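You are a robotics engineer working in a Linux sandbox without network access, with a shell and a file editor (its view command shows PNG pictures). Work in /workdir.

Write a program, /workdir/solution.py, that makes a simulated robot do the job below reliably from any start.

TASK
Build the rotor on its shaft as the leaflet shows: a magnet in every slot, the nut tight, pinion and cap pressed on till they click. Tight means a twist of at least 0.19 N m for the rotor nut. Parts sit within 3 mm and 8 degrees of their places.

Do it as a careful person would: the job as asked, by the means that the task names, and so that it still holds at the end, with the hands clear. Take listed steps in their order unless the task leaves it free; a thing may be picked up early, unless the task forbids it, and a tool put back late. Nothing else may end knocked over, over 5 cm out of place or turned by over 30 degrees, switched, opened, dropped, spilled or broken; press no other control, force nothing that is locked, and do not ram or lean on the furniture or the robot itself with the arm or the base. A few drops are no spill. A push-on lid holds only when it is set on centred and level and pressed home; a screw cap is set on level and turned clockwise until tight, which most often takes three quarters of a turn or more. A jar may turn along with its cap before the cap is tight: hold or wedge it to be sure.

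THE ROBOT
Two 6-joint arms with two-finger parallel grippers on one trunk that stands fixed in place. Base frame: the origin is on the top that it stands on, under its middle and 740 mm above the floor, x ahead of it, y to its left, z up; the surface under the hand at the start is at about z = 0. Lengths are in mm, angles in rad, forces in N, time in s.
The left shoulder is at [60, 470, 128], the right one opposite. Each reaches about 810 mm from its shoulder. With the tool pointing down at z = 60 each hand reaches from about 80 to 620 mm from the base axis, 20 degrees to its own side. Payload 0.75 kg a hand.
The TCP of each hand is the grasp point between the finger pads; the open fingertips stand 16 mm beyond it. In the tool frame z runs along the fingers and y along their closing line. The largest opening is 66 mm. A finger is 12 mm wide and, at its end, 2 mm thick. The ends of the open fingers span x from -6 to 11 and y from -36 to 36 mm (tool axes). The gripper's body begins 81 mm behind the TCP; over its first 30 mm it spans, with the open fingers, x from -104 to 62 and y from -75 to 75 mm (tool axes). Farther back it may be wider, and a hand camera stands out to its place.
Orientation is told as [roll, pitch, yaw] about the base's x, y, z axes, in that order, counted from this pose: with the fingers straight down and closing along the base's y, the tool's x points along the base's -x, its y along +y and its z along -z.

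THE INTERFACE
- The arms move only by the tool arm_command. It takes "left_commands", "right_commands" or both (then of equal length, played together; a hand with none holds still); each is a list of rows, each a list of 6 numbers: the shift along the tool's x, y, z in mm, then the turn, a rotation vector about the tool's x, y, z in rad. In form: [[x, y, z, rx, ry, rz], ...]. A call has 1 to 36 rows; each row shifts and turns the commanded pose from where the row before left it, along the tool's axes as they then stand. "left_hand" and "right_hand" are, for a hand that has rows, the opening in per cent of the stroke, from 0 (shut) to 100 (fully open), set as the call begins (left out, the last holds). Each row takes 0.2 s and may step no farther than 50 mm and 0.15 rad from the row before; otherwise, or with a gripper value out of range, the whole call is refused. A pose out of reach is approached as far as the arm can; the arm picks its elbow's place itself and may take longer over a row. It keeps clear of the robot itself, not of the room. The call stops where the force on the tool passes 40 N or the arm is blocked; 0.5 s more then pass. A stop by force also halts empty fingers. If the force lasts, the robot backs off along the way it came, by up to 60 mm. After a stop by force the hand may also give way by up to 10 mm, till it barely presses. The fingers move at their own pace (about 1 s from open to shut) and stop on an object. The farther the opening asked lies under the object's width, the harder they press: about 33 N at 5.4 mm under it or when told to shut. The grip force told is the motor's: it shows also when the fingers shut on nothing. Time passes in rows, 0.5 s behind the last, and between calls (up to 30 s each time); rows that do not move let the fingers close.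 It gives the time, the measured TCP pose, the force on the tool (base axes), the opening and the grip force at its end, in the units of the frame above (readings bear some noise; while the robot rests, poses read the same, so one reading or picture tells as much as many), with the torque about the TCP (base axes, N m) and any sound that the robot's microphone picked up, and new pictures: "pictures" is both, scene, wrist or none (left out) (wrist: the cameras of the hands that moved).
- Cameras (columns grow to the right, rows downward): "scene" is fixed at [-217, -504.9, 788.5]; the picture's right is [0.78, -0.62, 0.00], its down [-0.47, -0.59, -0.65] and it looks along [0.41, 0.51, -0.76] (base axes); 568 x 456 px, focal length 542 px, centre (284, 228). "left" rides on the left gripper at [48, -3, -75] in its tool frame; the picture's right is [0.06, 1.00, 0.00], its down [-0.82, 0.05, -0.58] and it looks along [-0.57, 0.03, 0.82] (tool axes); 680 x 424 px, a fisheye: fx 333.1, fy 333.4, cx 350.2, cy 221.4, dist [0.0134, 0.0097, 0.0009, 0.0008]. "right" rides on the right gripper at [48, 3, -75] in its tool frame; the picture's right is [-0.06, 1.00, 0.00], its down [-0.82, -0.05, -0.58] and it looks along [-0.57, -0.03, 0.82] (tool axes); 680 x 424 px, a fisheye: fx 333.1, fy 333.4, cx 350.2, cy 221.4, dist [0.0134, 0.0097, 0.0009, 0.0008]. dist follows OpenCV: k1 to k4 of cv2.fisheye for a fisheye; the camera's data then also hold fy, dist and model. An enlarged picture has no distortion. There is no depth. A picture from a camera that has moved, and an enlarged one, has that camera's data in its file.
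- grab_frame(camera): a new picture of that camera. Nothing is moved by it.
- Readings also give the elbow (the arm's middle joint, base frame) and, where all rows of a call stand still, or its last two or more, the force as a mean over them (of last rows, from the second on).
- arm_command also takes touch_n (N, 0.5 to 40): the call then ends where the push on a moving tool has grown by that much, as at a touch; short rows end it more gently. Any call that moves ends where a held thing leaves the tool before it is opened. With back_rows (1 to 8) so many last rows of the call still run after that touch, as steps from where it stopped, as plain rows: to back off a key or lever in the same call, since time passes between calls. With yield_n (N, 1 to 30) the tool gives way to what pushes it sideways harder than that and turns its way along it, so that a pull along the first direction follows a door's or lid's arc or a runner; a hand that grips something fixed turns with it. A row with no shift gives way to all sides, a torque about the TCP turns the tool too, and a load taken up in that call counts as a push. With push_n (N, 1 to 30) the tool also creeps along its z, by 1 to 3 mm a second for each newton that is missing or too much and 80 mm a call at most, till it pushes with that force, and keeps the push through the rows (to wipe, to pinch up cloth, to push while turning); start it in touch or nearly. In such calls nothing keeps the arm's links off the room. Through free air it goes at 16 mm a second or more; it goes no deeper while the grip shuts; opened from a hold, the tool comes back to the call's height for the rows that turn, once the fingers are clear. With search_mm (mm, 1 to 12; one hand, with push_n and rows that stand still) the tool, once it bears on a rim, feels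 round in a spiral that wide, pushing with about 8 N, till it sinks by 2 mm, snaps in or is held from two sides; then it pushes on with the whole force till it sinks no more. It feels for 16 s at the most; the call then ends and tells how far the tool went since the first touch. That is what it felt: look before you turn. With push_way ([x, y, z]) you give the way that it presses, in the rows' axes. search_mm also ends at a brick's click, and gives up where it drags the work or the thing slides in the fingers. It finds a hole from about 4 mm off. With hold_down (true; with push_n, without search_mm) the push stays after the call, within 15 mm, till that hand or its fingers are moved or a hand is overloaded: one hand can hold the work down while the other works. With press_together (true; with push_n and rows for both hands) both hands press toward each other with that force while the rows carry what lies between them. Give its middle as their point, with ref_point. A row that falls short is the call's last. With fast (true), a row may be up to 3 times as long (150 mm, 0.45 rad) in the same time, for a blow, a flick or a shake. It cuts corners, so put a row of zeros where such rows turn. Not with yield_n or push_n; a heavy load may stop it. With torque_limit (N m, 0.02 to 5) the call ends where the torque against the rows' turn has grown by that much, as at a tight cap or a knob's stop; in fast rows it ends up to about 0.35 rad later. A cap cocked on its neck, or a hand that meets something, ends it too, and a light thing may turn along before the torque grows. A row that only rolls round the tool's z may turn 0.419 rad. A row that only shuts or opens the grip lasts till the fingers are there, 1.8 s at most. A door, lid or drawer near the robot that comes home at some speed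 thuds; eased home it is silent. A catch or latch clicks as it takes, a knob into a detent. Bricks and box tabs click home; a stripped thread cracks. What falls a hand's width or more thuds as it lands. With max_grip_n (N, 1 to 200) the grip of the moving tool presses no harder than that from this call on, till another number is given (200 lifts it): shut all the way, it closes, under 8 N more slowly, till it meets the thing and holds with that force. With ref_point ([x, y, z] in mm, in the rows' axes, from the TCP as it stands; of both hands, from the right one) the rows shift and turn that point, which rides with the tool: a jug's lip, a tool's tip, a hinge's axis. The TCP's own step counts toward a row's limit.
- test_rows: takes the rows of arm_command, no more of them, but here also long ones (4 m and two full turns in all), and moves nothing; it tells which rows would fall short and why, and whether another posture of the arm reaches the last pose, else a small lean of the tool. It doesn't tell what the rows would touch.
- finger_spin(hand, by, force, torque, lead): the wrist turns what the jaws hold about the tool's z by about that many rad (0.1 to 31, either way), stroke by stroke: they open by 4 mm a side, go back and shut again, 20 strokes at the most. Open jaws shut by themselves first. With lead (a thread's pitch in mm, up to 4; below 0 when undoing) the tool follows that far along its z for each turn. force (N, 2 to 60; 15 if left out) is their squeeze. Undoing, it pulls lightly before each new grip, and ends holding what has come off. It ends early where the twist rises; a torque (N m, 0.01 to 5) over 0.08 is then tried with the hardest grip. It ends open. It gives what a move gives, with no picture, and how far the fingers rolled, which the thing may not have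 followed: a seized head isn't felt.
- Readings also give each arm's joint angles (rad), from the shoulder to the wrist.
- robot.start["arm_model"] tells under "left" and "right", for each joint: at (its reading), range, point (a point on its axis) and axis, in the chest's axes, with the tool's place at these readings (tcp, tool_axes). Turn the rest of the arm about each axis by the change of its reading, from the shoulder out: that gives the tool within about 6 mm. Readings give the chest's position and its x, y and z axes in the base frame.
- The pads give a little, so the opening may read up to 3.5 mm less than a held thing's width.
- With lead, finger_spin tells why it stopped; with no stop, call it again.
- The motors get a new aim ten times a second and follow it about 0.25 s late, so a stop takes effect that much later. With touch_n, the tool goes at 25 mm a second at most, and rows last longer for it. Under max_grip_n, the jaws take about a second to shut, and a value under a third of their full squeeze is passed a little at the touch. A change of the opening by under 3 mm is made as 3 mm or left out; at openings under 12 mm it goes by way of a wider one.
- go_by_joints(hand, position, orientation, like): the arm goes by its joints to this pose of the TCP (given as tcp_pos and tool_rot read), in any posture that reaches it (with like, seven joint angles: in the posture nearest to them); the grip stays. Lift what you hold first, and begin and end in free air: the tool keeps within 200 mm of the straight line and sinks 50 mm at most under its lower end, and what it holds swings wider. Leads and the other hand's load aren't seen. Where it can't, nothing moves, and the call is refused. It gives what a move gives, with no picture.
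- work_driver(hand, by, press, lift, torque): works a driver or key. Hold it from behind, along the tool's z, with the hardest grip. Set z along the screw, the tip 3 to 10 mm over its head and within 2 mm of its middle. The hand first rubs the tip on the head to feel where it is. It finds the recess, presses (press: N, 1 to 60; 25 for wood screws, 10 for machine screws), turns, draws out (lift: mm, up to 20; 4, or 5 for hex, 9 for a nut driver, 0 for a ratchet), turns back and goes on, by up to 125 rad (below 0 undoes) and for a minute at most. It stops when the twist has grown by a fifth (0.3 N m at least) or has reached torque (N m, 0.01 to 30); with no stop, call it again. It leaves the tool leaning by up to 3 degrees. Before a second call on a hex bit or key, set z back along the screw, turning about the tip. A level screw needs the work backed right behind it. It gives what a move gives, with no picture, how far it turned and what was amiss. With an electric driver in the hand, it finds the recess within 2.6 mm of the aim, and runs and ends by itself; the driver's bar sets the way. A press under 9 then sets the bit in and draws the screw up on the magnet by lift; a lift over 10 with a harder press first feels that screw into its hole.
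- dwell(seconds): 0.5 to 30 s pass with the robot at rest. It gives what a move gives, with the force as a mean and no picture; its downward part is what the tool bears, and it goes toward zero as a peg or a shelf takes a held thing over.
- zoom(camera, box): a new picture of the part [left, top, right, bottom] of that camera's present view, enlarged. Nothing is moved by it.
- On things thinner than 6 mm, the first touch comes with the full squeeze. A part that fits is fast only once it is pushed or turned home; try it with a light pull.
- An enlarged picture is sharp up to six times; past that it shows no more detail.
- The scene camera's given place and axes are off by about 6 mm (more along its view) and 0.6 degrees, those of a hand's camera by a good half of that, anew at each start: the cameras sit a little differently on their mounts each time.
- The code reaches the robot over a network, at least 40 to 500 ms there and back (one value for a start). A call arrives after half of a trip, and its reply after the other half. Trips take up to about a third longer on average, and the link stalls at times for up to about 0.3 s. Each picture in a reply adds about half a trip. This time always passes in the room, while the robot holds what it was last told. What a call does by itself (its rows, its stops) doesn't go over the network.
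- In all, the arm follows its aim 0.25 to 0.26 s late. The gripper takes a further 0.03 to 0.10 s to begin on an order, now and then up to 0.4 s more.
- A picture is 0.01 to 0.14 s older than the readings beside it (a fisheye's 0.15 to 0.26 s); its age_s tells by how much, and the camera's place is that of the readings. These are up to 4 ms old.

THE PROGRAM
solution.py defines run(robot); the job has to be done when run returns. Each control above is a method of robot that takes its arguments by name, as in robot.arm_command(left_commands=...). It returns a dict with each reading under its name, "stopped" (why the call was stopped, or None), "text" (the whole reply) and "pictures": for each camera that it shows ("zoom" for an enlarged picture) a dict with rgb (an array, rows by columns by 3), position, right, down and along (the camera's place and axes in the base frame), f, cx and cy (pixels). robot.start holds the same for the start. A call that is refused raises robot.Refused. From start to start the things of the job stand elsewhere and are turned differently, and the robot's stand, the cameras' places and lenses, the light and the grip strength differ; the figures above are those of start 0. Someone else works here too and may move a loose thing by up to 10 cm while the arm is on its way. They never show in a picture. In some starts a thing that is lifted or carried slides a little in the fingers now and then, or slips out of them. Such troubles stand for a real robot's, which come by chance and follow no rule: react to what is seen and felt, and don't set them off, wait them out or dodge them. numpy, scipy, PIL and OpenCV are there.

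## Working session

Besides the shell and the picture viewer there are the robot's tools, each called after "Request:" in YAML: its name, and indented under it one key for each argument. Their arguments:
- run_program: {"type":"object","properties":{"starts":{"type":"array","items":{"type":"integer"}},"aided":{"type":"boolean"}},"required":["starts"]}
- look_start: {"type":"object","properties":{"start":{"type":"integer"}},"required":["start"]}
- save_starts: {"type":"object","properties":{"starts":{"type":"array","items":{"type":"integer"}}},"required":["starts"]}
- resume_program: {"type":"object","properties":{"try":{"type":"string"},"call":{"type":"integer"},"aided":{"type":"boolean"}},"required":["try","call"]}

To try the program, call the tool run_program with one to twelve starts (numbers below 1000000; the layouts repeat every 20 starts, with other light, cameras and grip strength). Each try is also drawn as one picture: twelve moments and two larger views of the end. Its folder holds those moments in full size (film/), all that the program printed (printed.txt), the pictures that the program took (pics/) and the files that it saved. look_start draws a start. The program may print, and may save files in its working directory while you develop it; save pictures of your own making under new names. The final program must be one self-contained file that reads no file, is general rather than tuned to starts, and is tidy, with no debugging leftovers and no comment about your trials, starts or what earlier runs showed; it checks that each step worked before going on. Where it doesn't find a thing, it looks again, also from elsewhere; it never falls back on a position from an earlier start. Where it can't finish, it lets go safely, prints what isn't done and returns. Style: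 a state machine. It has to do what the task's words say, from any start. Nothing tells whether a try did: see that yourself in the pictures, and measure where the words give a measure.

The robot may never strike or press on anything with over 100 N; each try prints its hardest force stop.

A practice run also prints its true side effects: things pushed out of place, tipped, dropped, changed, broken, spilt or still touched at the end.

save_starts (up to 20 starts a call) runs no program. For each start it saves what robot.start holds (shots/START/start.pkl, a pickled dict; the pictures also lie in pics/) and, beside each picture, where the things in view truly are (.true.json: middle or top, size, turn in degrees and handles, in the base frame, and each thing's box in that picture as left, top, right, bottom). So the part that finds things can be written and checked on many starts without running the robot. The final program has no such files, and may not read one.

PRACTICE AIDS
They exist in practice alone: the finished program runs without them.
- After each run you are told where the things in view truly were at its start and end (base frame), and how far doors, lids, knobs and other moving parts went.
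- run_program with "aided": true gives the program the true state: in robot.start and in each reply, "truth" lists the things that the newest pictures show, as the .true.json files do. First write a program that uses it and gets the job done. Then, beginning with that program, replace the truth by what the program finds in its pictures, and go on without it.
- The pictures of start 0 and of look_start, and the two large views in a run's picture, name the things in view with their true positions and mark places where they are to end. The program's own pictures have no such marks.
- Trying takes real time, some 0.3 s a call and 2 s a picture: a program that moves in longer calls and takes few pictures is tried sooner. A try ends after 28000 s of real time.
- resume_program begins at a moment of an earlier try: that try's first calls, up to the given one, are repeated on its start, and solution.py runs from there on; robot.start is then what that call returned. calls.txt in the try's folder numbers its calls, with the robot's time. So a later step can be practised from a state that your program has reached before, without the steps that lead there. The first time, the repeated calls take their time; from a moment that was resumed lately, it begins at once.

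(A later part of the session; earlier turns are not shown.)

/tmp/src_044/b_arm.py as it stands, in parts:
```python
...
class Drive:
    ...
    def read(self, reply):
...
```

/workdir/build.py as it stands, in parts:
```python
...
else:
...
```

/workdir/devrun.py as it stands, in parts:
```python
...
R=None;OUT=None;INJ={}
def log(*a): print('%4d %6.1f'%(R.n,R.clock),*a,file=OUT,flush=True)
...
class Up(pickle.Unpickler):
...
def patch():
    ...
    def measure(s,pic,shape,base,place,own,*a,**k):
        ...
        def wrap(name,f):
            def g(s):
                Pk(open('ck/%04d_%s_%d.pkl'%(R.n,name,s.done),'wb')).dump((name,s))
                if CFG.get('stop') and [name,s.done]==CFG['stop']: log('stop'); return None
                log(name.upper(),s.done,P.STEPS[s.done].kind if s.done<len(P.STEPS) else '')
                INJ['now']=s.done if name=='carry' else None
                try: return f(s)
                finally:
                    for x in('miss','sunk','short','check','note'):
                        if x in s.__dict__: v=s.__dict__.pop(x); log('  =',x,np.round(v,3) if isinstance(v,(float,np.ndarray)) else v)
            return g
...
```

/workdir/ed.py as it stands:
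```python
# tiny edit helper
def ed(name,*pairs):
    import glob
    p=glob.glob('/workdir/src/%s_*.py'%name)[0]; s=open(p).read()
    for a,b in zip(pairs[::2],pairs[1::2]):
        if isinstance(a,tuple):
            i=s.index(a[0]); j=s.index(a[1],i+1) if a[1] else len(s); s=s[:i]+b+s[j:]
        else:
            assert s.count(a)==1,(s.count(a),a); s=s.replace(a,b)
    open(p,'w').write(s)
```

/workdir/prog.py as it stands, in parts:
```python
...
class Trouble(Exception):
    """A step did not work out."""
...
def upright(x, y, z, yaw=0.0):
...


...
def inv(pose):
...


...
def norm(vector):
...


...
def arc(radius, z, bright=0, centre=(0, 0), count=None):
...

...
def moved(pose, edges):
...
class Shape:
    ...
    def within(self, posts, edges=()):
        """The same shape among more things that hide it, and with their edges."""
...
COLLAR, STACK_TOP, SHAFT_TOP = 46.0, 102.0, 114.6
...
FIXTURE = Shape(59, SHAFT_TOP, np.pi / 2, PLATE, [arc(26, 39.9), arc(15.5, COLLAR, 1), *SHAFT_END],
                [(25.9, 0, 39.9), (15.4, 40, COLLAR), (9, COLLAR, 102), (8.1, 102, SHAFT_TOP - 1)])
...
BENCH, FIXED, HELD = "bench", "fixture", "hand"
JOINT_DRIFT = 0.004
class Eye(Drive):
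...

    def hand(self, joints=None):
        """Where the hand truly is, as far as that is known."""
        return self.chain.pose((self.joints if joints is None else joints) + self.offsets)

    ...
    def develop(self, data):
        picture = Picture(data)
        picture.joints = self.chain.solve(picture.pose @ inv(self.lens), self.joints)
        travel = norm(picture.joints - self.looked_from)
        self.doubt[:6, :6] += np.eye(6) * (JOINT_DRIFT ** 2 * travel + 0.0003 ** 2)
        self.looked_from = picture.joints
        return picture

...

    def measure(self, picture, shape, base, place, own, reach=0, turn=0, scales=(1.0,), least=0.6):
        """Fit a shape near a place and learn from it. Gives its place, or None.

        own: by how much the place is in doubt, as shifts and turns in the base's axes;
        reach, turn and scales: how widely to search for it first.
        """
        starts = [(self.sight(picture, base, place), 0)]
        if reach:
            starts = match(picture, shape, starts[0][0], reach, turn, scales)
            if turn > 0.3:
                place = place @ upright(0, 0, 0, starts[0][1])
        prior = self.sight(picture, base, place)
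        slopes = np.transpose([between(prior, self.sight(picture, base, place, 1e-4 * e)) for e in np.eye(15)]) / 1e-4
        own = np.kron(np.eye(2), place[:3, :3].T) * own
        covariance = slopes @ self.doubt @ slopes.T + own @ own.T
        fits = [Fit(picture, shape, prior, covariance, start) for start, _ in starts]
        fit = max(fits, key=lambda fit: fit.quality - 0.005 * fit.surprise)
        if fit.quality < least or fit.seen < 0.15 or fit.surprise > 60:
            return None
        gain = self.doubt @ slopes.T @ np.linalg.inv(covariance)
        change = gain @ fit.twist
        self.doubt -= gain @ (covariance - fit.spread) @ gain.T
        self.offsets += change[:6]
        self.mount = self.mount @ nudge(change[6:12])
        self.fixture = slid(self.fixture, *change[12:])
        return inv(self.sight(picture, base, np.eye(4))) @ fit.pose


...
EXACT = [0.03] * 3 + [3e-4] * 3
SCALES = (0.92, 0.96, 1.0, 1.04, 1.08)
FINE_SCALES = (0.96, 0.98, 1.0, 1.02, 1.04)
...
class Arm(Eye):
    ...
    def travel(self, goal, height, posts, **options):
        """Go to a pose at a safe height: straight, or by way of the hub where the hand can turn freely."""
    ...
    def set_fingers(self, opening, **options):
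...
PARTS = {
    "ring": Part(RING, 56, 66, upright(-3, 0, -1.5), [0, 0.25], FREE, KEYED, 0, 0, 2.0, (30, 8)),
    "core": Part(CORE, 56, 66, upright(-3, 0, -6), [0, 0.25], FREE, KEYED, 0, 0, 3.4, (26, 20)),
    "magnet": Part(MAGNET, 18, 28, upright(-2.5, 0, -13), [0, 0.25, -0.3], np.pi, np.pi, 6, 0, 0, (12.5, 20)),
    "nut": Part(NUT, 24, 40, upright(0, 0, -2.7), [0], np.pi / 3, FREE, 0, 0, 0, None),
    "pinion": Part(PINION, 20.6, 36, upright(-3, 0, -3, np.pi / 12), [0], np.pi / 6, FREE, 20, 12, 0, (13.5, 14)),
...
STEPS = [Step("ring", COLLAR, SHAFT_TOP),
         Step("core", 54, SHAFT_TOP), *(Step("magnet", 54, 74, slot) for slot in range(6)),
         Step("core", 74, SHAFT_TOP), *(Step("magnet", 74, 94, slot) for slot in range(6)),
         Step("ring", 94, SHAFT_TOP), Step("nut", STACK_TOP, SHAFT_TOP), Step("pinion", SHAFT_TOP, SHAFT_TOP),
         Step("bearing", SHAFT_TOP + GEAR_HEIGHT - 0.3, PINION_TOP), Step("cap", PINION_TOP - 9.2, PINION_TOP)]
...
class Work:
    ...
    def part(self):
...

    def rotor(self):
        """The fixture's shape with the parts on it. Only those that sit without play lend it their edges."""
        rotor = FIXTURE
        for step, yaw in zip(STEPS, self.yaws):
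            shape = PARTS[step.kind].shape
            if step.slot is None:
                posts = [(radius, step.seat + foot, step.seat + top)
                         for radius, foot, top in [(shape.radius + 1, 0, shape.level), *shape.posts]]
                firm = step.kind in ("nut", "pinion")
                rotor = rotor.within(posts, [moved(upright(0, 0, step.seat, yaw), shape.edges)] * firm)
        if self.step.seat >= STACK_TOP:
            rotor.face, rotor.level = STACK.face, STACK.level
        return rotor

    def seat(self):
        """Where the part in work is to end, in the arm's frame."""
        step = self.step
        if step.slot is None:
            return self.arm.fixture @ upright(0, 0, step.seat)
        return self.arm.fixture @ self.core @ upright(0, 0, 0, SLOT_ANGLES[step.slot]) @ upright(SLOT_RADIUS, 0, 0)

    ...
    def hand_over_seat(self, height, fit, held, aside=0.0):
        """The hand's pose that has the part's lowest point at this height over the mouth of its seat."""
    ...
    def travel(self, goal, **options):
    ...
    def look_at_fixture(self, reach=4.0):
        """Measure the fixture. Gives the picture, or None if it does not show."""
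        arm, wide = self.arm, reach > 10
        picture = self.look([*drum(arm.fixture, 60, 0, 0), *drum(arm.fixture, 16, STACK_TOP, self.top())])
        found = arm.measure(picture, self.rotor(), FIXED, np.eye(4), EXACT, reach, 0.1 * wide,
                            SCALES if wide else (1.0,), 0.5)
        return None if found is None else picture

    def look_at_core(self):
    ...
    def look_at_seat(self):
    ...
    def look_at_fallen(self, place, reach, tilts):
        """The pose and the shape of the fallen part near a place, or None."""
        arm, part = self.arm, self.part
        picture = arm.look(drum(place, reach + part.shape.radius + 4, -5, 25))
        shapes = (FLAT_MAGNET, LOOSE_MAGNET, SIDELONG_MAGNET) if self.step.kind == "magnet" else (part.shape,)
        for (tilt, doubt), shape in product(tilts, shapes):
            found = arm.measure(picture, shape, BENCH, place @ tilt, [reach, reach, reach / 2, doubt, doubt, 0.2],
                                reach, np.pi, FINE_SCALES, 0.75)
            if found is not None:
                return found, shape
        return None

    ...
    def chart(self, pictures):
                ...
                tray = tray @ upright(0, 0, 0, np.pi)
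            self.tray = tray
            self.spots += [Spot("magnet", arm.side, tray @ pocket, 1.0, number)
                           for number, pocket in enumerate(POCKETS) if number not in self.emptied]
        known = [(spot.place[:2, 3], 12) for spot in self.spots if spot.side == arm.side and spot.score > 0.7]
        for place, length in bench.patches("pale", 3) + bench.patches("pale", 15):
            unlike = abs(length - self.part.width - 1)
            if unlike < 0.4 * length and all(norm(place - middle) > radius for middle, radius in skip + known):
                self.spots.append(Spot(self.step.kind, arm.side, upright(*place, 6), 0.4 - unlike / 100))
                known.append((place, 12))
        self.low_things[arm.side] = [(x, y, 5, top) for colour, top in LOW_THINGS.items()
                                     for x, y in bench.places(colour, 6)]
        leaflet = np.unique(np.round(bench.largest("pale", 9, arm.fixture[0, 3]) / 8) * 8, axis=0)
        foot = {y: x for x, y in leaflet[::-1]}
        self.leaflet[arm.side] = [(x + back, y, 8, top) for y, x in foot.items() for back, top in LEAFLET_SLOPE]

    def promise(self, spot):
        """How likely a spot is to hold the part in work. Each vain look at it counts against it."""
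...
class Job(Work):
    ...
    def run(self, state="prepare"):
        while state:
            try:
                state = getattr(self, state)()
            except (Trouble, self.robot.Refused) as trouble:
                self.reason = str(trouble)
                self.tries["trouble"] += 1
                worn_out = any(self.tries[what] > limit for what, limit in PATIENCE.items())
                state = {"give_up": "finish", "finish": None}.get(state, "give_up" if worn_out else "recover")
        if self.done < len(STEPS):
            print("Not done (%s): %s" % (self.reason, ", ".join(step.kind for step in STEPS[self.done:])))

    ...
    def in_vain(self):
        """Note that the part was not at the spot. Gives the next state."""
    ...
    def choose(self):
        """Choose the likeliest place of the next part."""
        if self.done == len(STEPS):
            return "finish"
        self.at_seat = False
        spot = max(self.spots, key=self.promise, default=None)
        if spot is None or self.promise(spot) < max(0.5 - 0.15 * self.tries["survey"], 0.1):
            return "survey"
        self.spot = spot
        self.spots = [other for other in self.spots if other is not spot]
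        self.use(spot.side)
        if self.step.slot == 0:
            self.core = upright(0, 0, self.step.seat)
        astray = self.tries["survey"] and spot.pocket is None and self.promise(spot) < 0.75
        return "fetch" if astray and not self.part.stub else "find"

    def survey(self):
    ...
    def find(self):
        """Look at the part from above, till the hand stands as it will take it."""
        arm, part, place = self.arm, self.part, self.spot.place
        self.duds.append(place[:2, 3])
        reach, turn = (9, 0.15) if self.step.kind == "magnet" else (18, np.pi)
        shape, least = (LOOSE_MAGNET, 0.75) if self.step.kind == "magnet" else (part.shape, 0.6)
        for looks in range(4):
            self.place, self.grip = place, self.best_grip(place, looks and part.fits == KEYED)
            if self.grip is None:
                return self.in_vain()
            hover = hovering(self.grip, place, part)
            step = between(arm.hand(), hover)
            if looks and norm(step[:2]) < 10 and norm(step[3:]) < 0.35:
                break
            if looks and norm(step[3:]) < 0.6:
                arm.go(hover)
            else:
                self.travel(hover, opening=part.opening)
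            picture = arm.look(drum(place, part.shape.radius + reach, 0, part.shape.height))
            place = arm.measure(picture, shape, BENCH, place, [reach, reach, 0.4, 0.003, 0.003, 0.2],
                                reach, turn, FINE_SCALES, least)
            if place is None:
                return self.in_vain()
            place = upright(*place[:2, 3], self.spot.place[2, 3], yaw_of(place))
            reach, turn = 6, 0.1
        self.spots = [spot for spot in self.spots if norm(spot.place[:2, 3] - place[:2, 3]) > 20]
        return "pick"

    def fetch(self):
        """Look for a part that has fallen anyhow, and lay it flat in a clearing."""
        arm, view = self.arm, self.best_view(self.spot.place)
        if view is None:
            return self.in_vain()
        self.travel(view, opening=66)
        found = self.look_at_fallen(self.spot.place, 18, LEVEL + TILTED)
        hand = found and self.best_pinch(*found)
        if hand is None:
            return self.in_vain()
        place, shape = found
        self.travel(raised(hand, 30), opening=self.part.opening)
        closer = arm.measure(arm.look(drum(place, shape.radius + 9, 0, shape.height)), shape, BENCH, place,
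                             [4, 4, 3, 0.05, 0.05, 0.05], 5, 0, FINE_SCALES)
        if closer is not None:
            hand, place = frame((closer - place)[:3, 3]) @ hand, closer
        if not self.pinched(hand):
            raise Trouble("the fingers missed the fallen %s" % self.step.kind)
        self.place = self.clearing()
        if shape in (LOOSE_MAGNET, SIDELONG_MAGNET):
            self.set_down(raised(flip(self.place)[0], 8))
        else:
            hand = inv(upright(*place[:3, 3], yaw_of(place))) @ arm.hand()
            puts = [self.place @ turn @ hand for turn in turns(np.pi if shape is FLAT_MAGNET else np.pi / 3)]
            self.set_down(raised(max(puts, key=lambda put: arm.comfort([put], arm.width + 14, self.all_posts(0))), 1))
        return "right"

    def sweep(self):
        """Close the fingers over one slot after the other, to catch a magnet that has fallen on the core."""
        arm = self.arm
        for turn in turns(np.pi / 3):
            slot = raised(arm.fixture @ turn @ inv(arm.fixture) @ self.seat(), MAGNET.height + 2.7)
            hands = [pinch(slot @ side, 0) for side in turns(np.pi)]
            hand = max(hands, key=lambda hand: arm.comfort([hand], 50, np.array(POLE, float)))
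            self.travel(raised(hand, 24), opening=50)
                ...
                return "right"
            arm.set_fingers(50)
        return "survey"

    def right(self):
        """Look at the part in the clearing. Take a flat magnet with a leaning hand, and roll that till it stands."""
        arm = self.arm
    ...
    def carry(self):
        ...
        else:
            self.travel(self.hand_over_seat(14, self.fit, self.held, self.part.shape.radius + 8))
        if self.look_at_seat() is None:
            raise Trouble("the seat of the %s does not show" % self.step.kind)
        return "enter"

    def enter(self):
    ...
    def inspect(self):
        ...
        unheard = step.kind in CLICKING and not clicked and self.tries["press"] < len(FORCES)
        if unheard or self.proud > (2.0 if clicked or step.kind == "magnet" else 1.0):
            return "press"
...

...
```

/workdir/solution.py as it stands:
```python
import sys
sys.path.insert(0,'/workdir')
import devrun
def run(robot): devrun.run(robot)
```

View /tmp/a.png

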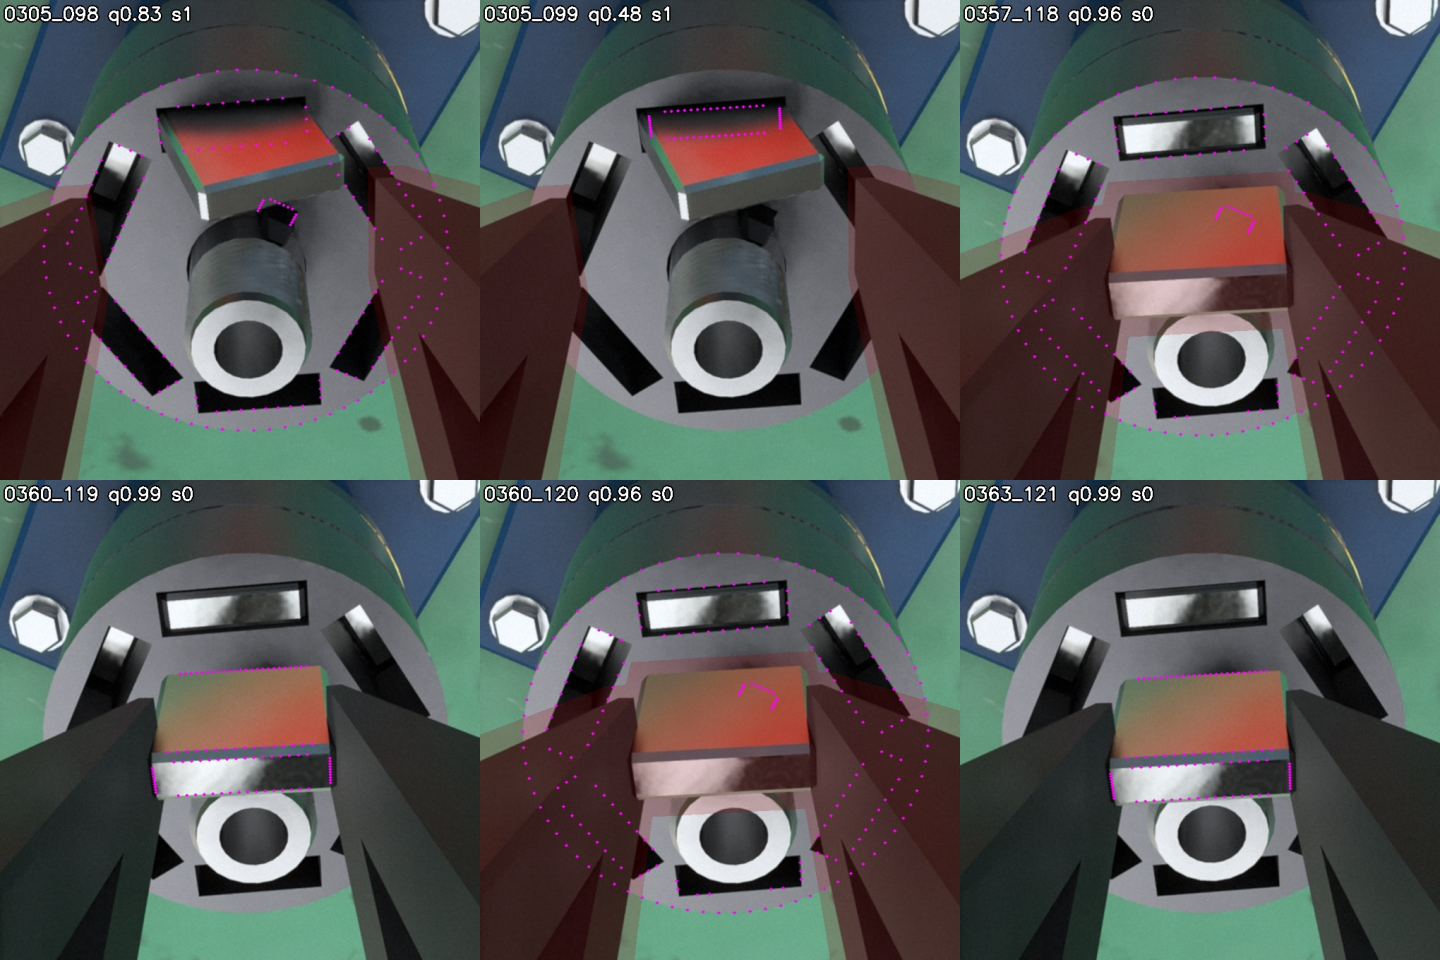

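```bash
cd /workdir; for s in 103 104; do echo $s; awk '/ 14 magnet/{f=1} f' runs/045_start$s/out.txt | grep -E "FETCH|see|TROUB" | grep -v -E "q0\.[0-5].*FAIL" | cut -c1-150 | head -14; ls runs/045_start$s/m/map* | tail -8 | tr '\n' ' '; done; python3 - <<'E'
import cv2,glob,numpy as np
ims=[]
for s,(x,y) in ((103,(366,-63)),(104,(211,-4))):
    row=[]
    for f in sorted(glob.glob('runs/045_start%d/m/map*'%s))[-8:][:6]:
        im=cv2.imread(f); im=cv2.copyMakeBorder(im,60,60,60,60,0); cx,cy=x+60+60,y+430+60
        c=cv2.resize(im[cy-60:cy+60,cx-60:cx+60],(260,260),interpolation=cv2.INTER_CUBIC); cv2.putText(c,f[-8:-4],(5,20),0,0.6,(255,255,255),2); row.append(c)
    ims.append(np.hstack(row))
cv2.imwrite('/tmp/a.png',np.vstack(ims))
E
```

```text
103
 477 1198.3 FETCH 14 magnet
 494 1233.7 FETCH 14 magnet
 521 1305.6 FETCH 14 magnet
 523 1313.5 FETCH 14 magnet
 532 1345.1 TROUBLE no magnet is to be found
runs/045_start103/m/map0468.jpg runs/045_start103/m/map0477.jpg runs/045_start103/m/map0485.jpg runs/045_start103/m/map0494.jpg runs/045_start103/m/map0504.jpg runs/045_start103/m/map0513.jpg runs/045_start103/m/map0521.jpg runs/045_start103/m/map0532.jpg 104
 569 1161.2 FETCH 14 magnet
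 571 1165.0   see 178 r bench r10 q0.61 v1.00 s1 FAIL
 571 1165.0   see 180 r bench r10 q0.82 v1.00 s15 hand[ 1.5 -1.1 -1.1 -1.4 -6.  -2.1] own[   -2.7   -10.      6.3  -864.3  -522.3 -1214.7]
 575 1176.4 TROUBLE the fingers missed the fallen magnet
 577 1178.3 TROUBLE no magnet is to be found
runs/045_start104/m/map0509.jpg runs/045_start104/m/map0518.jpg runs/045_start104/m/map0526.jpg runs/045_start104/m/map0535.jpg runs/045_start104/m/map0543.jpg runs/045_start104/m/map0552.jpg runs/045_start104/m/map0560.jpg runs/045_start104/m/map0569.jpg 
```

View /tmp/a.png

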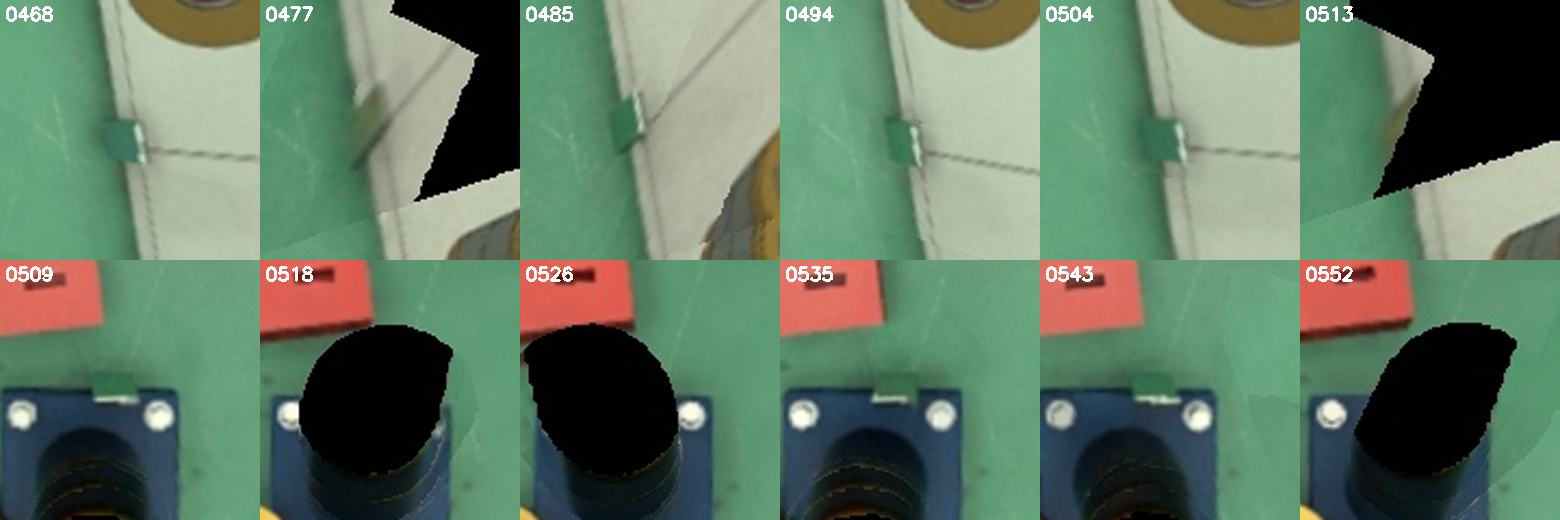

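```bash
cd /workdir; cp -r src /tmp/src_045; python3 - <<'E'
from ed import ed
ed('h',
 ('    def rotor(self):','    def seat(self):'),
'''    def rotors(self):
        """The fixture's shape with the parts on it, to be found by its plate and by the top of its stack.

        Only the parts that sit without play lend it their edges.
        """
        rotor = FIXTURE
        for step, yaw in zip(STEPS, self.yaws):
            shape = PARTS[step.kind].shape
            if step.slot is None:
                posts = [(radius, step.seat + foot, step.seat + top)
                         for radius, foot, top in [(shape.radius + 1, 0, shape.level), *shape.posts]]
                firm = step.kind in ("nut", "pinion")
                rotor = rotor.within(posts, [moved(upright(0, 0, step.seat, yaw), shape.edges)] * firm)
        stack = rotor.within([])
        stack.level, radius = max((top, radius) for radius, top in self.stack() if radius > 25)
        stack.face = arc(radius, stack.level)
        return [stack, rotor] if self.step.seat >= STACK_TOP else [rotor, stack]

''',
'''        found = arm.measure(picture, self.rotor(), FIXED, np.eye(4), EXACT, reach, 0.1 * wide,
                            SCALES if wide else (1.0,), 0.5)
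        return None if found is None else picture
''',
'''        for rotor in self.rotors():
            if arm.measure(picture, rotor, FIXED, np.eye(4), EXACT, reach, 0.1 * wide,
                           SCALES if wide else (1.0,), 0.55) is not None:
                return picture
        return None
''',
'''                                reach, np.pi, FINE_SCALES, 0.75)
            if found is not None:
                return found, shape''',
'''                                reach, np.pi, FINE_SCALES, 0.75, learn=False)
            if found is not None:
                return found, shape''',
'upright(*place, 6), 0.4 - unlike / 100))','upright(*place, self.part.rest),\n                                       0.4 - unlike / 100))')
ed('e',
'scales=(1.0,), least=0.6):','scales=(1.0,), least=0.6, learn=True):',
'''        gain = self.doubt @ slopes.T @ np.linalg.inv(covariance)
''','''        gain = learn * self.doubt @ slopes.T @ np.linalg.inv(covariance)
''',
'''    def hand(self, joints=None):''','''    def loosen(self, angle):
        """Allow for the joints' offsets to have changed by about this much."""
        self.doubt[:6, :6] += np.eye(6) * angle ** 2

    def hand(self, joints=None):''',
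'''        travel = norm(picture.joints - self.looked_from)
        self.doubt[:6, :6] += np.eye(6) * (JOINT_DRIFT ** 2 * travel + 0.0003 ** 2)
''','''        self.loosen(np.sqrt(JOINT_DRIFT ** 2 * norm(picture.joints - self.looked_from) + 0.0003 ** 2))
''')
ed('i',
'except (Trouble, self.robot.Refused) as trouble:','except Exception as trouble:',
'''        astray = self.tries["survey"] and spot.pocket is None and self.promise(spot) < 0.75
        return "fetch" if astray and not self.part.stub else "find"
''','''        return "fetch" if self.step.kind == "magnet" and spot.score < 1 else "find"
''',
'''            if self.grip is None:
                return self.in_vain()
''','''            if self.grip is None:
                return "fetch" if astray else self.in_vain()
''',
'''            if place is None:
                return self.in_vain()
            place = upright(*place[:2, 3], self.spot''','''            if place is None:
                return "fetch" if astray else self.in_vain()
            place = upright(*place[:2, 3], self.spot''',
'''        self.duds.append(place[:2, 3])
        reach, turn''','''        self.duds.append(place[:2, 3])
        astray = self.tries["survey"] and self.spot.pocket is None and not part.stub
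        reach, turn''',
'''[4, 4, 3, 0.05, 0.05, 0.05], 5, 0, FINE_SCALES)''','''[4, 4, 3, 0.05, 0.05, 0.05], 5, 0, FINE_SCALES, learn=False)''',
'''            arm.set_fingers(50)
        return "survey"
''','''            arm.set_fingers(50)
        self.travel(self.hand_over_seat(10, self.fit, self.part.grip), opening=self.part.opening)
        self.at_seat, self.proud = False, 0.0
        return "inspect"
''',
'''        if self.look_at_seat() is None:
            raise Trouble("the seat''','''        if self.look_at_seat() is None:
            self.arm.loosen(0.015)
            self.look_at_fixture(15)
            raise Trouble("the seat''',
'''            self.at_seat = False
            if step.kind == "magnet":
                return "sweep"
            raise''','''            unswept, self.at_seat = self.at_seat, False
            if step.kind == "magnet" and unswept:
                return "sweep"
            raise''',
'''        if unheard or self.proud > (2.0 if clicked or step.kind == "magnet" else 1.0):''',
'''        if unheard or self.proud > (2.0 if clicked or step.kind in ("magnet", "nut") else 1.0):''')
s=open('devrun.py').read()
s=s.replace("""                try: return f(s)
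                finally:""","""                try: return f(s)
                except (P.Trouble,R.Refused): raise
                except Exception: log('TROUBLE CRASH',traceback.format_exc()[-700:]); raise
                finally:""")
open('devrun.py','w').write(s)
E
grep -n "STACK\b" src/*.py | cut -c1-140; cat src/b_arm.py | sed -n 75,204p; cat runs/0{38,39,45}*/out.txt | grep " see .* r59" | grep -v FAIL | sed -E 's/.* q([0-9.]+) .*/\1/' | sort -n | head -20 | tr '\n' ' '
```

```text
src/c_shapes.py:95:STACK = Shape(28, STACK_TOP, 0, [arc(28, STACK_TOP)])
src/i_job.py:72:        arm.measure(picture, STACK, FIXED, np.eye(4), [0.3, 0.3, 0.1, 0.002, 0.002, 0.01], 4, 0, FINE_SCALES)
            joints = start + t * (goal - start)
            path.append(self.solve(frame(a + t * (b - a), self.pose(joints)[:3, :3]), joints))
        return path


class Drive:
    """Moves an arm to joint readings, making up for the sag and the friction of its joints."""

    def __init__(self, robot, side):
        self.robot, self.side = robot, side
        self.chain = Chain(robot.start, side)
        self.offsets, self.more_sag, self.more_play = np.zeros((3, 6))
        self.weight, self.clicks = 0.0, 0
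        self.order = None
        self.read(robot.start)

    def read(self, reply):
        side = self.side
        turn = Rotation.from_euler("xyz", reply[side + "_tool_rot"]).as_matrix() @ DOWN
        seed = np.array(reply[side + "_joint angles"])[JOINTS]
        self.joints = self.chain.solve(frame(reply[side + "_tcp_pos"], turn) @ TIPS, seed)
        self.width = reply[side + "_width"]
        self.torque = reply[side + "_ft_torque"][2]
        self.text = reply["text"]
        self.clicks += len(re.findall(r"heard:.*(?:snap|click)", self.text))
        return reply

    def aim(self, joints, way=0, push=0.0):
        """The command that brings the joints to these readings, moving that way (0: hold) and pushing down."""
        pose, jacobian = self.chain.motion(joints + self.offsets)
        lever = norm(pose[:2, 3] - self.chain.points[0, :2])
        sag = np.array([0, 0.05 * lever - 2, 7, 0, 0, 0]) / 1000 + (push - self.weight) * jacobian[2] * SOFTNESS
        play = np.array([2.6, 0.022 * lever + 7, 7, 2.8, 4.5, 2.8]) / 1000
        return joints - sag - self.more_sag + way * (play + self.more_play)

    def anchor(self):
        """Command the posture that the arm has: that takes any load off it and makes the command known."""
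        pose = self.chain.pose(self.aim(self.joints)) @ inv(TIPS)
        position = np.round(pose[:3, 3], 1)
        angles = np.round(Rotation.from_matrix(pose[:3, :3] @ DOWN).as_euler("xyz"), 3)
        self.order = frame(position, Rotation.from_euler("xyz", angles).as_matrix() @ DOWN)
        with suppress(self.robot.Refused):
            self.read(self.robot.go_by_joints(hand=self.side, position=position.tolist(), orientation=angles.tolist(),
                                              like=np.insert(self.joints, 2, 0).tolist()))

    def command(self, rows, opening=None, **options):
        """Run rows. Tells whether they all ran."""
        if opening is not None:
            options[self.side + "_hand"] = float(np.clip(opening / 0.66, 0, 100))
        reply = self.read(self.robot.arm_command(**{self.side + "_commands": rows}, **options))
        done = not reply["stopped"] and "as far as the arm can" not in reply["text"]
        if not done or "push_n" in options:
            self.order = None
        return done

    def send(self, orders, **options):
        """Command a list of joint angles, one for each row."""
        if self.order is None:
            self.anchor()
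        rows = []
        for joints in orders:
            pose = self.chain.pose(joints) @ inv(TIPS)
            step = between(self.order, pose)
            for left in range(int(max(norm(step[:3]) / 48, norm(step[3:]) / 0.145)) + 1, 0, -1):
                row = between(self.order, pose) / left
                rows.append([*np.round(row[:3], 1).tolist(), *np.round(row[3:], 4).tolist()])
                self.order = self.order @ nudge(rows[-1])
        return all(self.command(part.tolist(), **options) for part in np.array_split(rows, -(-len(rows) // 36)))

    def follow(self, path, free=True, **options):
        """Run through joint readings and rest at the last, with no load on the joints' friction."""
        orders, way = [], np.zeros(6)
        for before, joints in zip([self.joints, *path], path):
            was = way
            way = np.where(np.abs(joints - before) > 1e-4, np.sign(joints - before), way)
            if way[SHOULDER] != was[SHOULDER] or not orders:
                orders.append(self.aim(before, way))
            orders.append(self.aim(joints, way))
        done = self.send(orders + orders[-1:] + [self.aim(path[-1])] * 2, **options)
        if done and free:
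            miss = np.clip(self.joints - path[-1], -0.01, 0.01) * [0, 1, 1, 0, 0.5, 0]
            self.more_sag += 0.2 * miss * (way != 0)
            self.more_play = np.clip(self.more_play - 0.12 * way * miss, -0.004, 0.008)
        return done

    def settle(self, goal, tolerance, height=1.5):
        """Correct the joints, group by group, till the hand is within tolerance sideways and height up or down."""
        jacobian = self.chain.motion(goal)[1]
        sideways = jacobian - np.outer(jacobian[:, SHOULDER], jacobian[2] / jacobian[2, SHOULDER])
        sideways *= np.array([1, 1, 0, 20, 20, 20])[:, None]
        urge = np.zeros(6)
        for attempt in range(7):
            before, wanted, ease = self.joints, self.joints.copy(), 1 + attempt / 6
            for group in ([WAIST, FOREARM], [ELBOW, WRIST], [ROLL]):
                if norm(sideways[:, group] @ (goal - before)[group]) > tolerance * ease:
                    wanted[group] = goal[group]
            rise = jacobian[2] @ (goal - wanted)
            if abs(rise) > height * ease:
                wanted = self.dipped(wanted, -rise)
            error = wanted - before
            urge *= urge * error > 0
            if not error.any() or not self.follow([wanted + urge]):
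                return
            urge += (np.abs(self.joints - before) < 0.4 * np.abs(error)) * np.clip(error, -0.0015, 0.0015)

    def wound(self):
        """How far the wrist is rolled clockwise from its middle."""
        return -self.joints[ROLL] * np.sign(self.chain.axes[ROLL, 2])

    def twist(self, angle, pace=0.41, **options):
        """Roll the wrist clockwise, by at most pace in a row. Tells whether it went all the way."""
        if self.order is None:
            self.anchor()
        count = int(np.ceil(abs(angle) / pace))
        rows = [[0, 0, 0, 0, 0, round(angle / count, 4)]] * count if count else []
        for row in rows:
            self.order = self.order @ nudge(row)
        return all(self.command(rows[i:i + 36], **options) for i in range(0, count, 36))

    def press(self, path, force):
        """Go down through joint readings with a push straight down, which rises at the start and falls at the end."""
        way = np.sign(self.dipped(path[0], 1) - path[0])
        shares = [(path[0], 0), (path[0], 0.35), (path[0], 0.7), *((joints, 1) for joints in path + path[-1:] * 3)]
        orders = [self.aim(joints, way, share * force) for joints, share in shares]
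        self.send(orders + [(orders[-1] + self.aim(path[-1])) / 2] + [self.aim(path[-1])] * 2)
        self.anchor()

    def dipped(self, joints, depth):
        """The posture in which the shoulder alone has taken the hand this much lower."""
        return joints - np.eye(6)[SHOULDER] * depth / self.chain.motion(joints)[1][2, SHOULDER]
0.51 0.72 0.75 0.76 0.77 0.78 0.78 0.79 0.79 0.80 0.80 0.80 0.82 0.83 0.83 0.84 0.84 0.85 0.85 0.85 
```

```bash
cd /workdir; sed -i 's/SCALES if wide else (1.0,), 0.55) is not None/SCALES if wide else (1.0,)) is not None/' src/h_work.py; python3 - <<'E'
from ed import ed
ed('h','''            if arm.measure(picture, rotor, FIXED, np.eye(4), EXACT, reach, 0.1 * wide,
                           SCALES if wide else (1.0,)) is not None:
''','''            found = arm.measure(picture, rotor, FIXED, np.eye(4), EXACT, reach, 0.1 * wide, SCALES if wide else [1])
            if found is not None:
''')
E
ls runs/045_start96/ck | grep -E "^060[0-4]"; ls runs/045_start100/ck | grep sweep; ls runs/045_start107/ck | grep 0304; python3 build.py "resume=runs/045_start96/ck/0602_carry*" stop=choose,17; awk 'length>120' src/*.py
```

```text
0602_carry_15.pkl
0604_recover_15.pkl
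0313_sweep_9.pkl
0304_choose_8.pkl
0304_fetch_8.pkl
runs/045_start96/ck/0602_carry_15.pkl
```

Request:
resume_program:
  try: "045_start96"
  call: 602

```text
start 96: the program ran to its end; ended at 1403 s after 81 calls; force stops 0; side effects: none; picture: runs/046_start96/film.png
truly, at the start (base frame, mm): brass end ring middle [85.0, 108.0, 4.0], turned 163.0 degrees; brass end ring middle [48.0, 324.0, 4.0], turned -175.0 degrees; slotted rotor core middle [212.0, 179.0, 10.0], turned 176.0 degrees; slotted rotor core middle [179.0, 289.0, 10.0], turned -178.0 degrees; rotor magnet middle [80.0, -89.0, 16.0], turned -86.0 degrees; rotor magnet middle [83.0, -125.0, 16.0], turned -86.0 degrees; rotor magnet middle [85.0, -161.0, 16.0], turned -86.0 degrees; rotor magnet middle [87.0, -197.0, 16.0], turned -86.0 degrees; rotor magnet middle [90.0, -233.0, 16.0], turned -86.0 degrees; rotor magnet middle [92.0, -268.0, 16.0], turned -86.0 degrees; rotor magnet middle [146.0, -84.0, 16.0], turned -86.0 degrees; rotor magnet middle [149.0, -120.0, 16.0], turned -86.0 degrees; rotor magnet middle [151.0, -156.0, 16.0], turned -86.0 degrees; rotor magnet middle [153.0, -192.0, 16.0], turned -86.0 degrees; rotor magnet middle [156.0, -228.0, 16.0], turned -86.0 degrees; rotor magnet middle [158.0, -264.0, 16.0], turned -86.0 degrees
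truly, at the end (base frame, mm): brass end ring middle [200.0, 40.0, 50.0], turned 177.0 degrees; brass end ring middle [200.0, 40.0, 98.0], turned 178.0 degrees; slotted rotor core middle [200.0, 40.0, 64.0], turned 178.0 degrees; slotted rotor core middle [200.0, 40.0, 84.0], turned 177.0 degrees; rotor magnet middle [218.0, 50.0, 84.0], turned 27.0 degrees; rotor magnet middle [218.0, 29.0, 84.0], turned -33.0 degrees; rotor magnet middle [199.0, 19.0, 84.0], turned -92.0 degrees; rotor magnet middle [182.0, 51.0, 84.0], turned 147.0 degrees; rotor magnet middle [182.0, 31.0, 84.0], turned -153.0 degrees; rotor magnet middle [182.0, 50.0, 64.0], turned -31.0 degrees; pinion bearing middle [278.0, 229.0, 5.0], turned -72.0 degrees; rotor nut middle [200.0, 40.0, 107.0], turned 155.0 degrees; sun pinion middle [245.0, -76.0, 30.0], turned -85.0 degrees; retaining cap middle [229.0, -206.0, 8.0], turned -102.0 degrees; rotor shaft middle [200.0, 40.0, 63.0], turned 178.0 degrees; pinion block middle [245.0, -76.0, 10.0], turned -85.0 degrees
Not done (the right arm was stopped): pinion, bearing, cap
```

```bash
cd /workdir; head -24 runs/046_start96/out.txt | cut -c1-140; python3 build.py "resume=runs/045_start100/ck/0313_sweep*" stop=choose,11
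```

```text
 602    0.0 CARRY 15 ring
 604 1271.5   see 001 l hand r28 q1.00 v0.88 s0 hand[-0.  0.  0.  0.  0.  0.] own[-0.   0.  -0.   0.3  0.   0. ]
 604 1271.5   see 002 l fixture r59 q0.00 v0.00 s0 FAIL
 604 1271.5   see 003 l fixture r59 q0.96 v0.50 s2 hand[ 3.2  0.7 -3.5 -0.  -3.9 -3.1] own[-0. -0. -0. -0. -0.  0.]
 604 1271.5 ENTER 15 ring
 607 1275.9   see 004 l hand r28 q1.00 v0.88 s0 hand[ 0. -0. -0.  0. -0.  0.] own[ 0.  -0.  -0.   0.2 -0.4  1.1]
 607 1275.9   see 005 l fixture r59 q1.00 v0.40 s0 hand[-0.1 -0.   0.2 -0.5 -0.3  1.9] own[-0. -0. -0.  0. -0. -0.]
 608 1278.6   = miss [-0.16  0.05]
 608 1278.6   = sunk 11.024
 608 1278.6 LOWER 15 ring
 610 1282.0   = short 0.593
 610 1282.0 INSPECT 15 ring
 612 1283.9   see 006 l fixture r28 q1.00 v1.00 s0 hand[ 0.  -0.1  0.   0.4  0.1 -0.1] own[-0.1 -0.  -0.6  7.7  0.9  0. ]
 612 1283.9   = check [-0.13 -0.01 -0.01  0.01  0.    0.  ]
 612 1283.9 CHOOSE 16 nut
 612 1283.9 FIND 16 nut
 614 1290.4   see 007 l bench r14 q1.00 v1.00 s0 hand[-0.2 -0.1  0.3 -0.1  0.9 -0.2] own[  -5.1    0.2   -0.    -0.2    0.1 -108.9]
 617 1303.5   see 008 l bench r14 q1.00 v1.00 s0 hand[-0.3 -0.4  0.4 -1.8  0.9 -0.2] own[-0.2  0.8 -0.   0.   0.   0.5]
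 617 1303.5 PICK 16 nut
 621 1310.5   see 009 l hand r14 q0.98 v0.82 s0 hand[-0. -0.  0. -0.  0. -0.] own[-0.1 -0.   0.  -0.6  0.7  0.5]
 621 1310.5 CARRY 16 nut
 623 1318.4   see 010 l hand r14 q0.76 v0.81 s0 hand[-0.  0.  0.  0. -0. -0.] own[ 0.   0.   0.  -0.1 -0.8  1.6]
 623 1318.4   see 011 l fixture r59 q0.83 v0.95 s0 hand[ 0.5 -0.2 -0.9 -1.1  2.8  0.1] own[-0. -0. -0.  0.  0. -0.]
 623 1318.4 ENTER 16 nut
runs/045_start100/ck/0313_sweep_9.pkl
```

Request:
resume_program:
  try: "045_start100"
  call: 313

```text
start 100: the program ran to its end; ended at 826 s after 47 calls; force stops 0; side effects: none; picture: runs/047_start100/film.png
truly, at the start (base frame, mm): brass end ring middle [183.0, 150.0, 4.0], turned -164.0 degrees; brass end ring middle [61.0, 237.0, 4.0], turned 163.0 degrees; slotted rotor core middle [183.0, 59.0, 10.0], turned 154.0 degrees; slotted rotor core middle [212.0, 240.0, 10.0], turned -141.0 degrees; rotor magnet middle [44.0, -91.0, 16.0], turned -92.0 degrees; rotor magnet middle [43.0, -127.0, 16.0], turned -92.0 degrees; rotor magnet middle [42.0, -163.0, 16.0], turned -92.0 degrees; rotor magnet middle [41.0, -199.0, 16.0], turned -92.0 degrees; rotor magnet middle [40.0, -235.0, 16.0], turned -92.0 degrees; rotor magnet middle [38.0, -271.0, 16.0], turned -92.0 degrees; rotor magnet middle [110.0, -93.0, 16.0], turned -92.0 degrees; rotor magnet middle [109.0, -129.0, 16.0], turned -92.0 degrees; rotor magnet middle [108.0, -165.0, 16.0], turned -92.0 degrees; rotor magnet middle [107.0, -201.0, 16.0], turned -92.0 degrees; rotor magnet middle [106.0, -237.0, 16.0], turned -92.0 degrees; rotor magnet middle [104.0, -273.0, 16.0], turned -92.0 degrees
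truly, at the end (base frame, mm): brass end ring middle [184.0, 149.0, 4.0], turned -164.0 degrees; brass end ring middle [200.0, -59.0, 50.0], turned 180.0 degrees; slotted rotor core middle [199.0, -60.0, 64.0], turned 180.0 degrees; slotted rotor core middle [199.0, -60.0, 84.0], turned -179.0 degrees; rotor magnet middle [199.0, -39.0, 64.0], turned 89.0 degrees; rotor magnet middle [31.0, -56.0, 3.0], turned 105.0 degrees; rotor magnet middle [218.0, -49.0, 64.0], turned 31.0 degrees; rotor magnet middle [217.0, -70.0, 64.0], turned -30.0 degrees; rotor magnet middle [199.0, -81.0, 64.0], turned -90.0 degrees; rotor magnet middle [181.0, -70.0, 64.0], turned -150.0 degrees; rotor magnet middle [110.0, -93.0, 16.0], turned -92.0 degrees; rotor magnet middle [109.0, -129.0, 16.0], turned -92.0 degrees; rotor magnet middle [108.0, -165.0, 16.0], turned -92.0 degrees; rotor magnet middle [199.0, -81.0, 84.0], turned -89.0 degrees; rotor magnet middle [182.0, -71.0, 84.0], turned -149.0 degrees; rotor magnet middle [181.0, -50.0, 64.0], turned 150.0 degrees
Not done (the right arm was stopped): magnet, magnet, magnet, magnet, ring, nut, pinion, bearing, cap
```

```bash
cd /workdir; cat build.py; python3 build.py final; wc -l solution.py; grep -n "dev\b" solution.py | head; head -40 solution.py; cp -r src /tmp/src_048
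```

```text
# build.py final | build.py key=value ...   (dev)
import sys,glob,json,re
src=''.join(open(f).read() for f in sorted(glob.glob('/workdir/src/[a-y]_*.py')))
compile(src,'prog','exec')
if sys.argv[1:]==['final']: src=re.sub(r'(?m)^.*# dev\n','',src); compile(src,'p','exec'); open('/workdir/solution.py','w').write(src); print(len(src.split('\n')),'lines')
else:
    states=re.findall(r'    def (\w+)\(self\):',src[src.index('- states'):])
    open('/workdir/prog.py','w').write(src+'\nSTATES=%r\n'%states)
    cfg={}
    for a in sys.argv[1:]:
        k,v=a.split('=')
        if k=='stop': v=[v.split(',')[0],int(v.split(',')[1])]
        if k=='resume': v=sorted(glob.glob(v))[0]; print(v)
        cfg[k]=v
    json.dump(cfg,open('/workdir/cfg.json','w'))
    open('/workdir/solution.py','w').write("import sys\nsys.path.insert(0,'/workdir')\nimport devrun\ndef run(robot): devrun.run(robot)\n")
1732 lines
1731 solution.py
import re
from collections import Counter, namedtuple
from contextlib import suppress
from itertools import product

import cv2
import numpy as np
from scipy.spatial.transform import Rotation


class Trouble(Exception):
    """A step did not work out."""


# ---------------------------------------------------------------- frames

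def rot(vector):
    return cv2.Rodrigues(np.asarray(vector, float))[0]


def rotvec(matrix):
    return Rotation.from_matrix(matrix).as_rotvec()


def frame(position=(0, 0, 0), rotation=None):
    pose = np.eye(4)
    pose[:3, 3] = position
    if rotation is not None:
        pose[:3, :3] = rotation
    return pose


def upright(x, y, z, yaw=0.0):
    return frame((x, y, z), rot([0, 0, yaw]))


def pitched(pose, angle):
    return pose @ frame(rotation=rot([0, angle, 0]))
```

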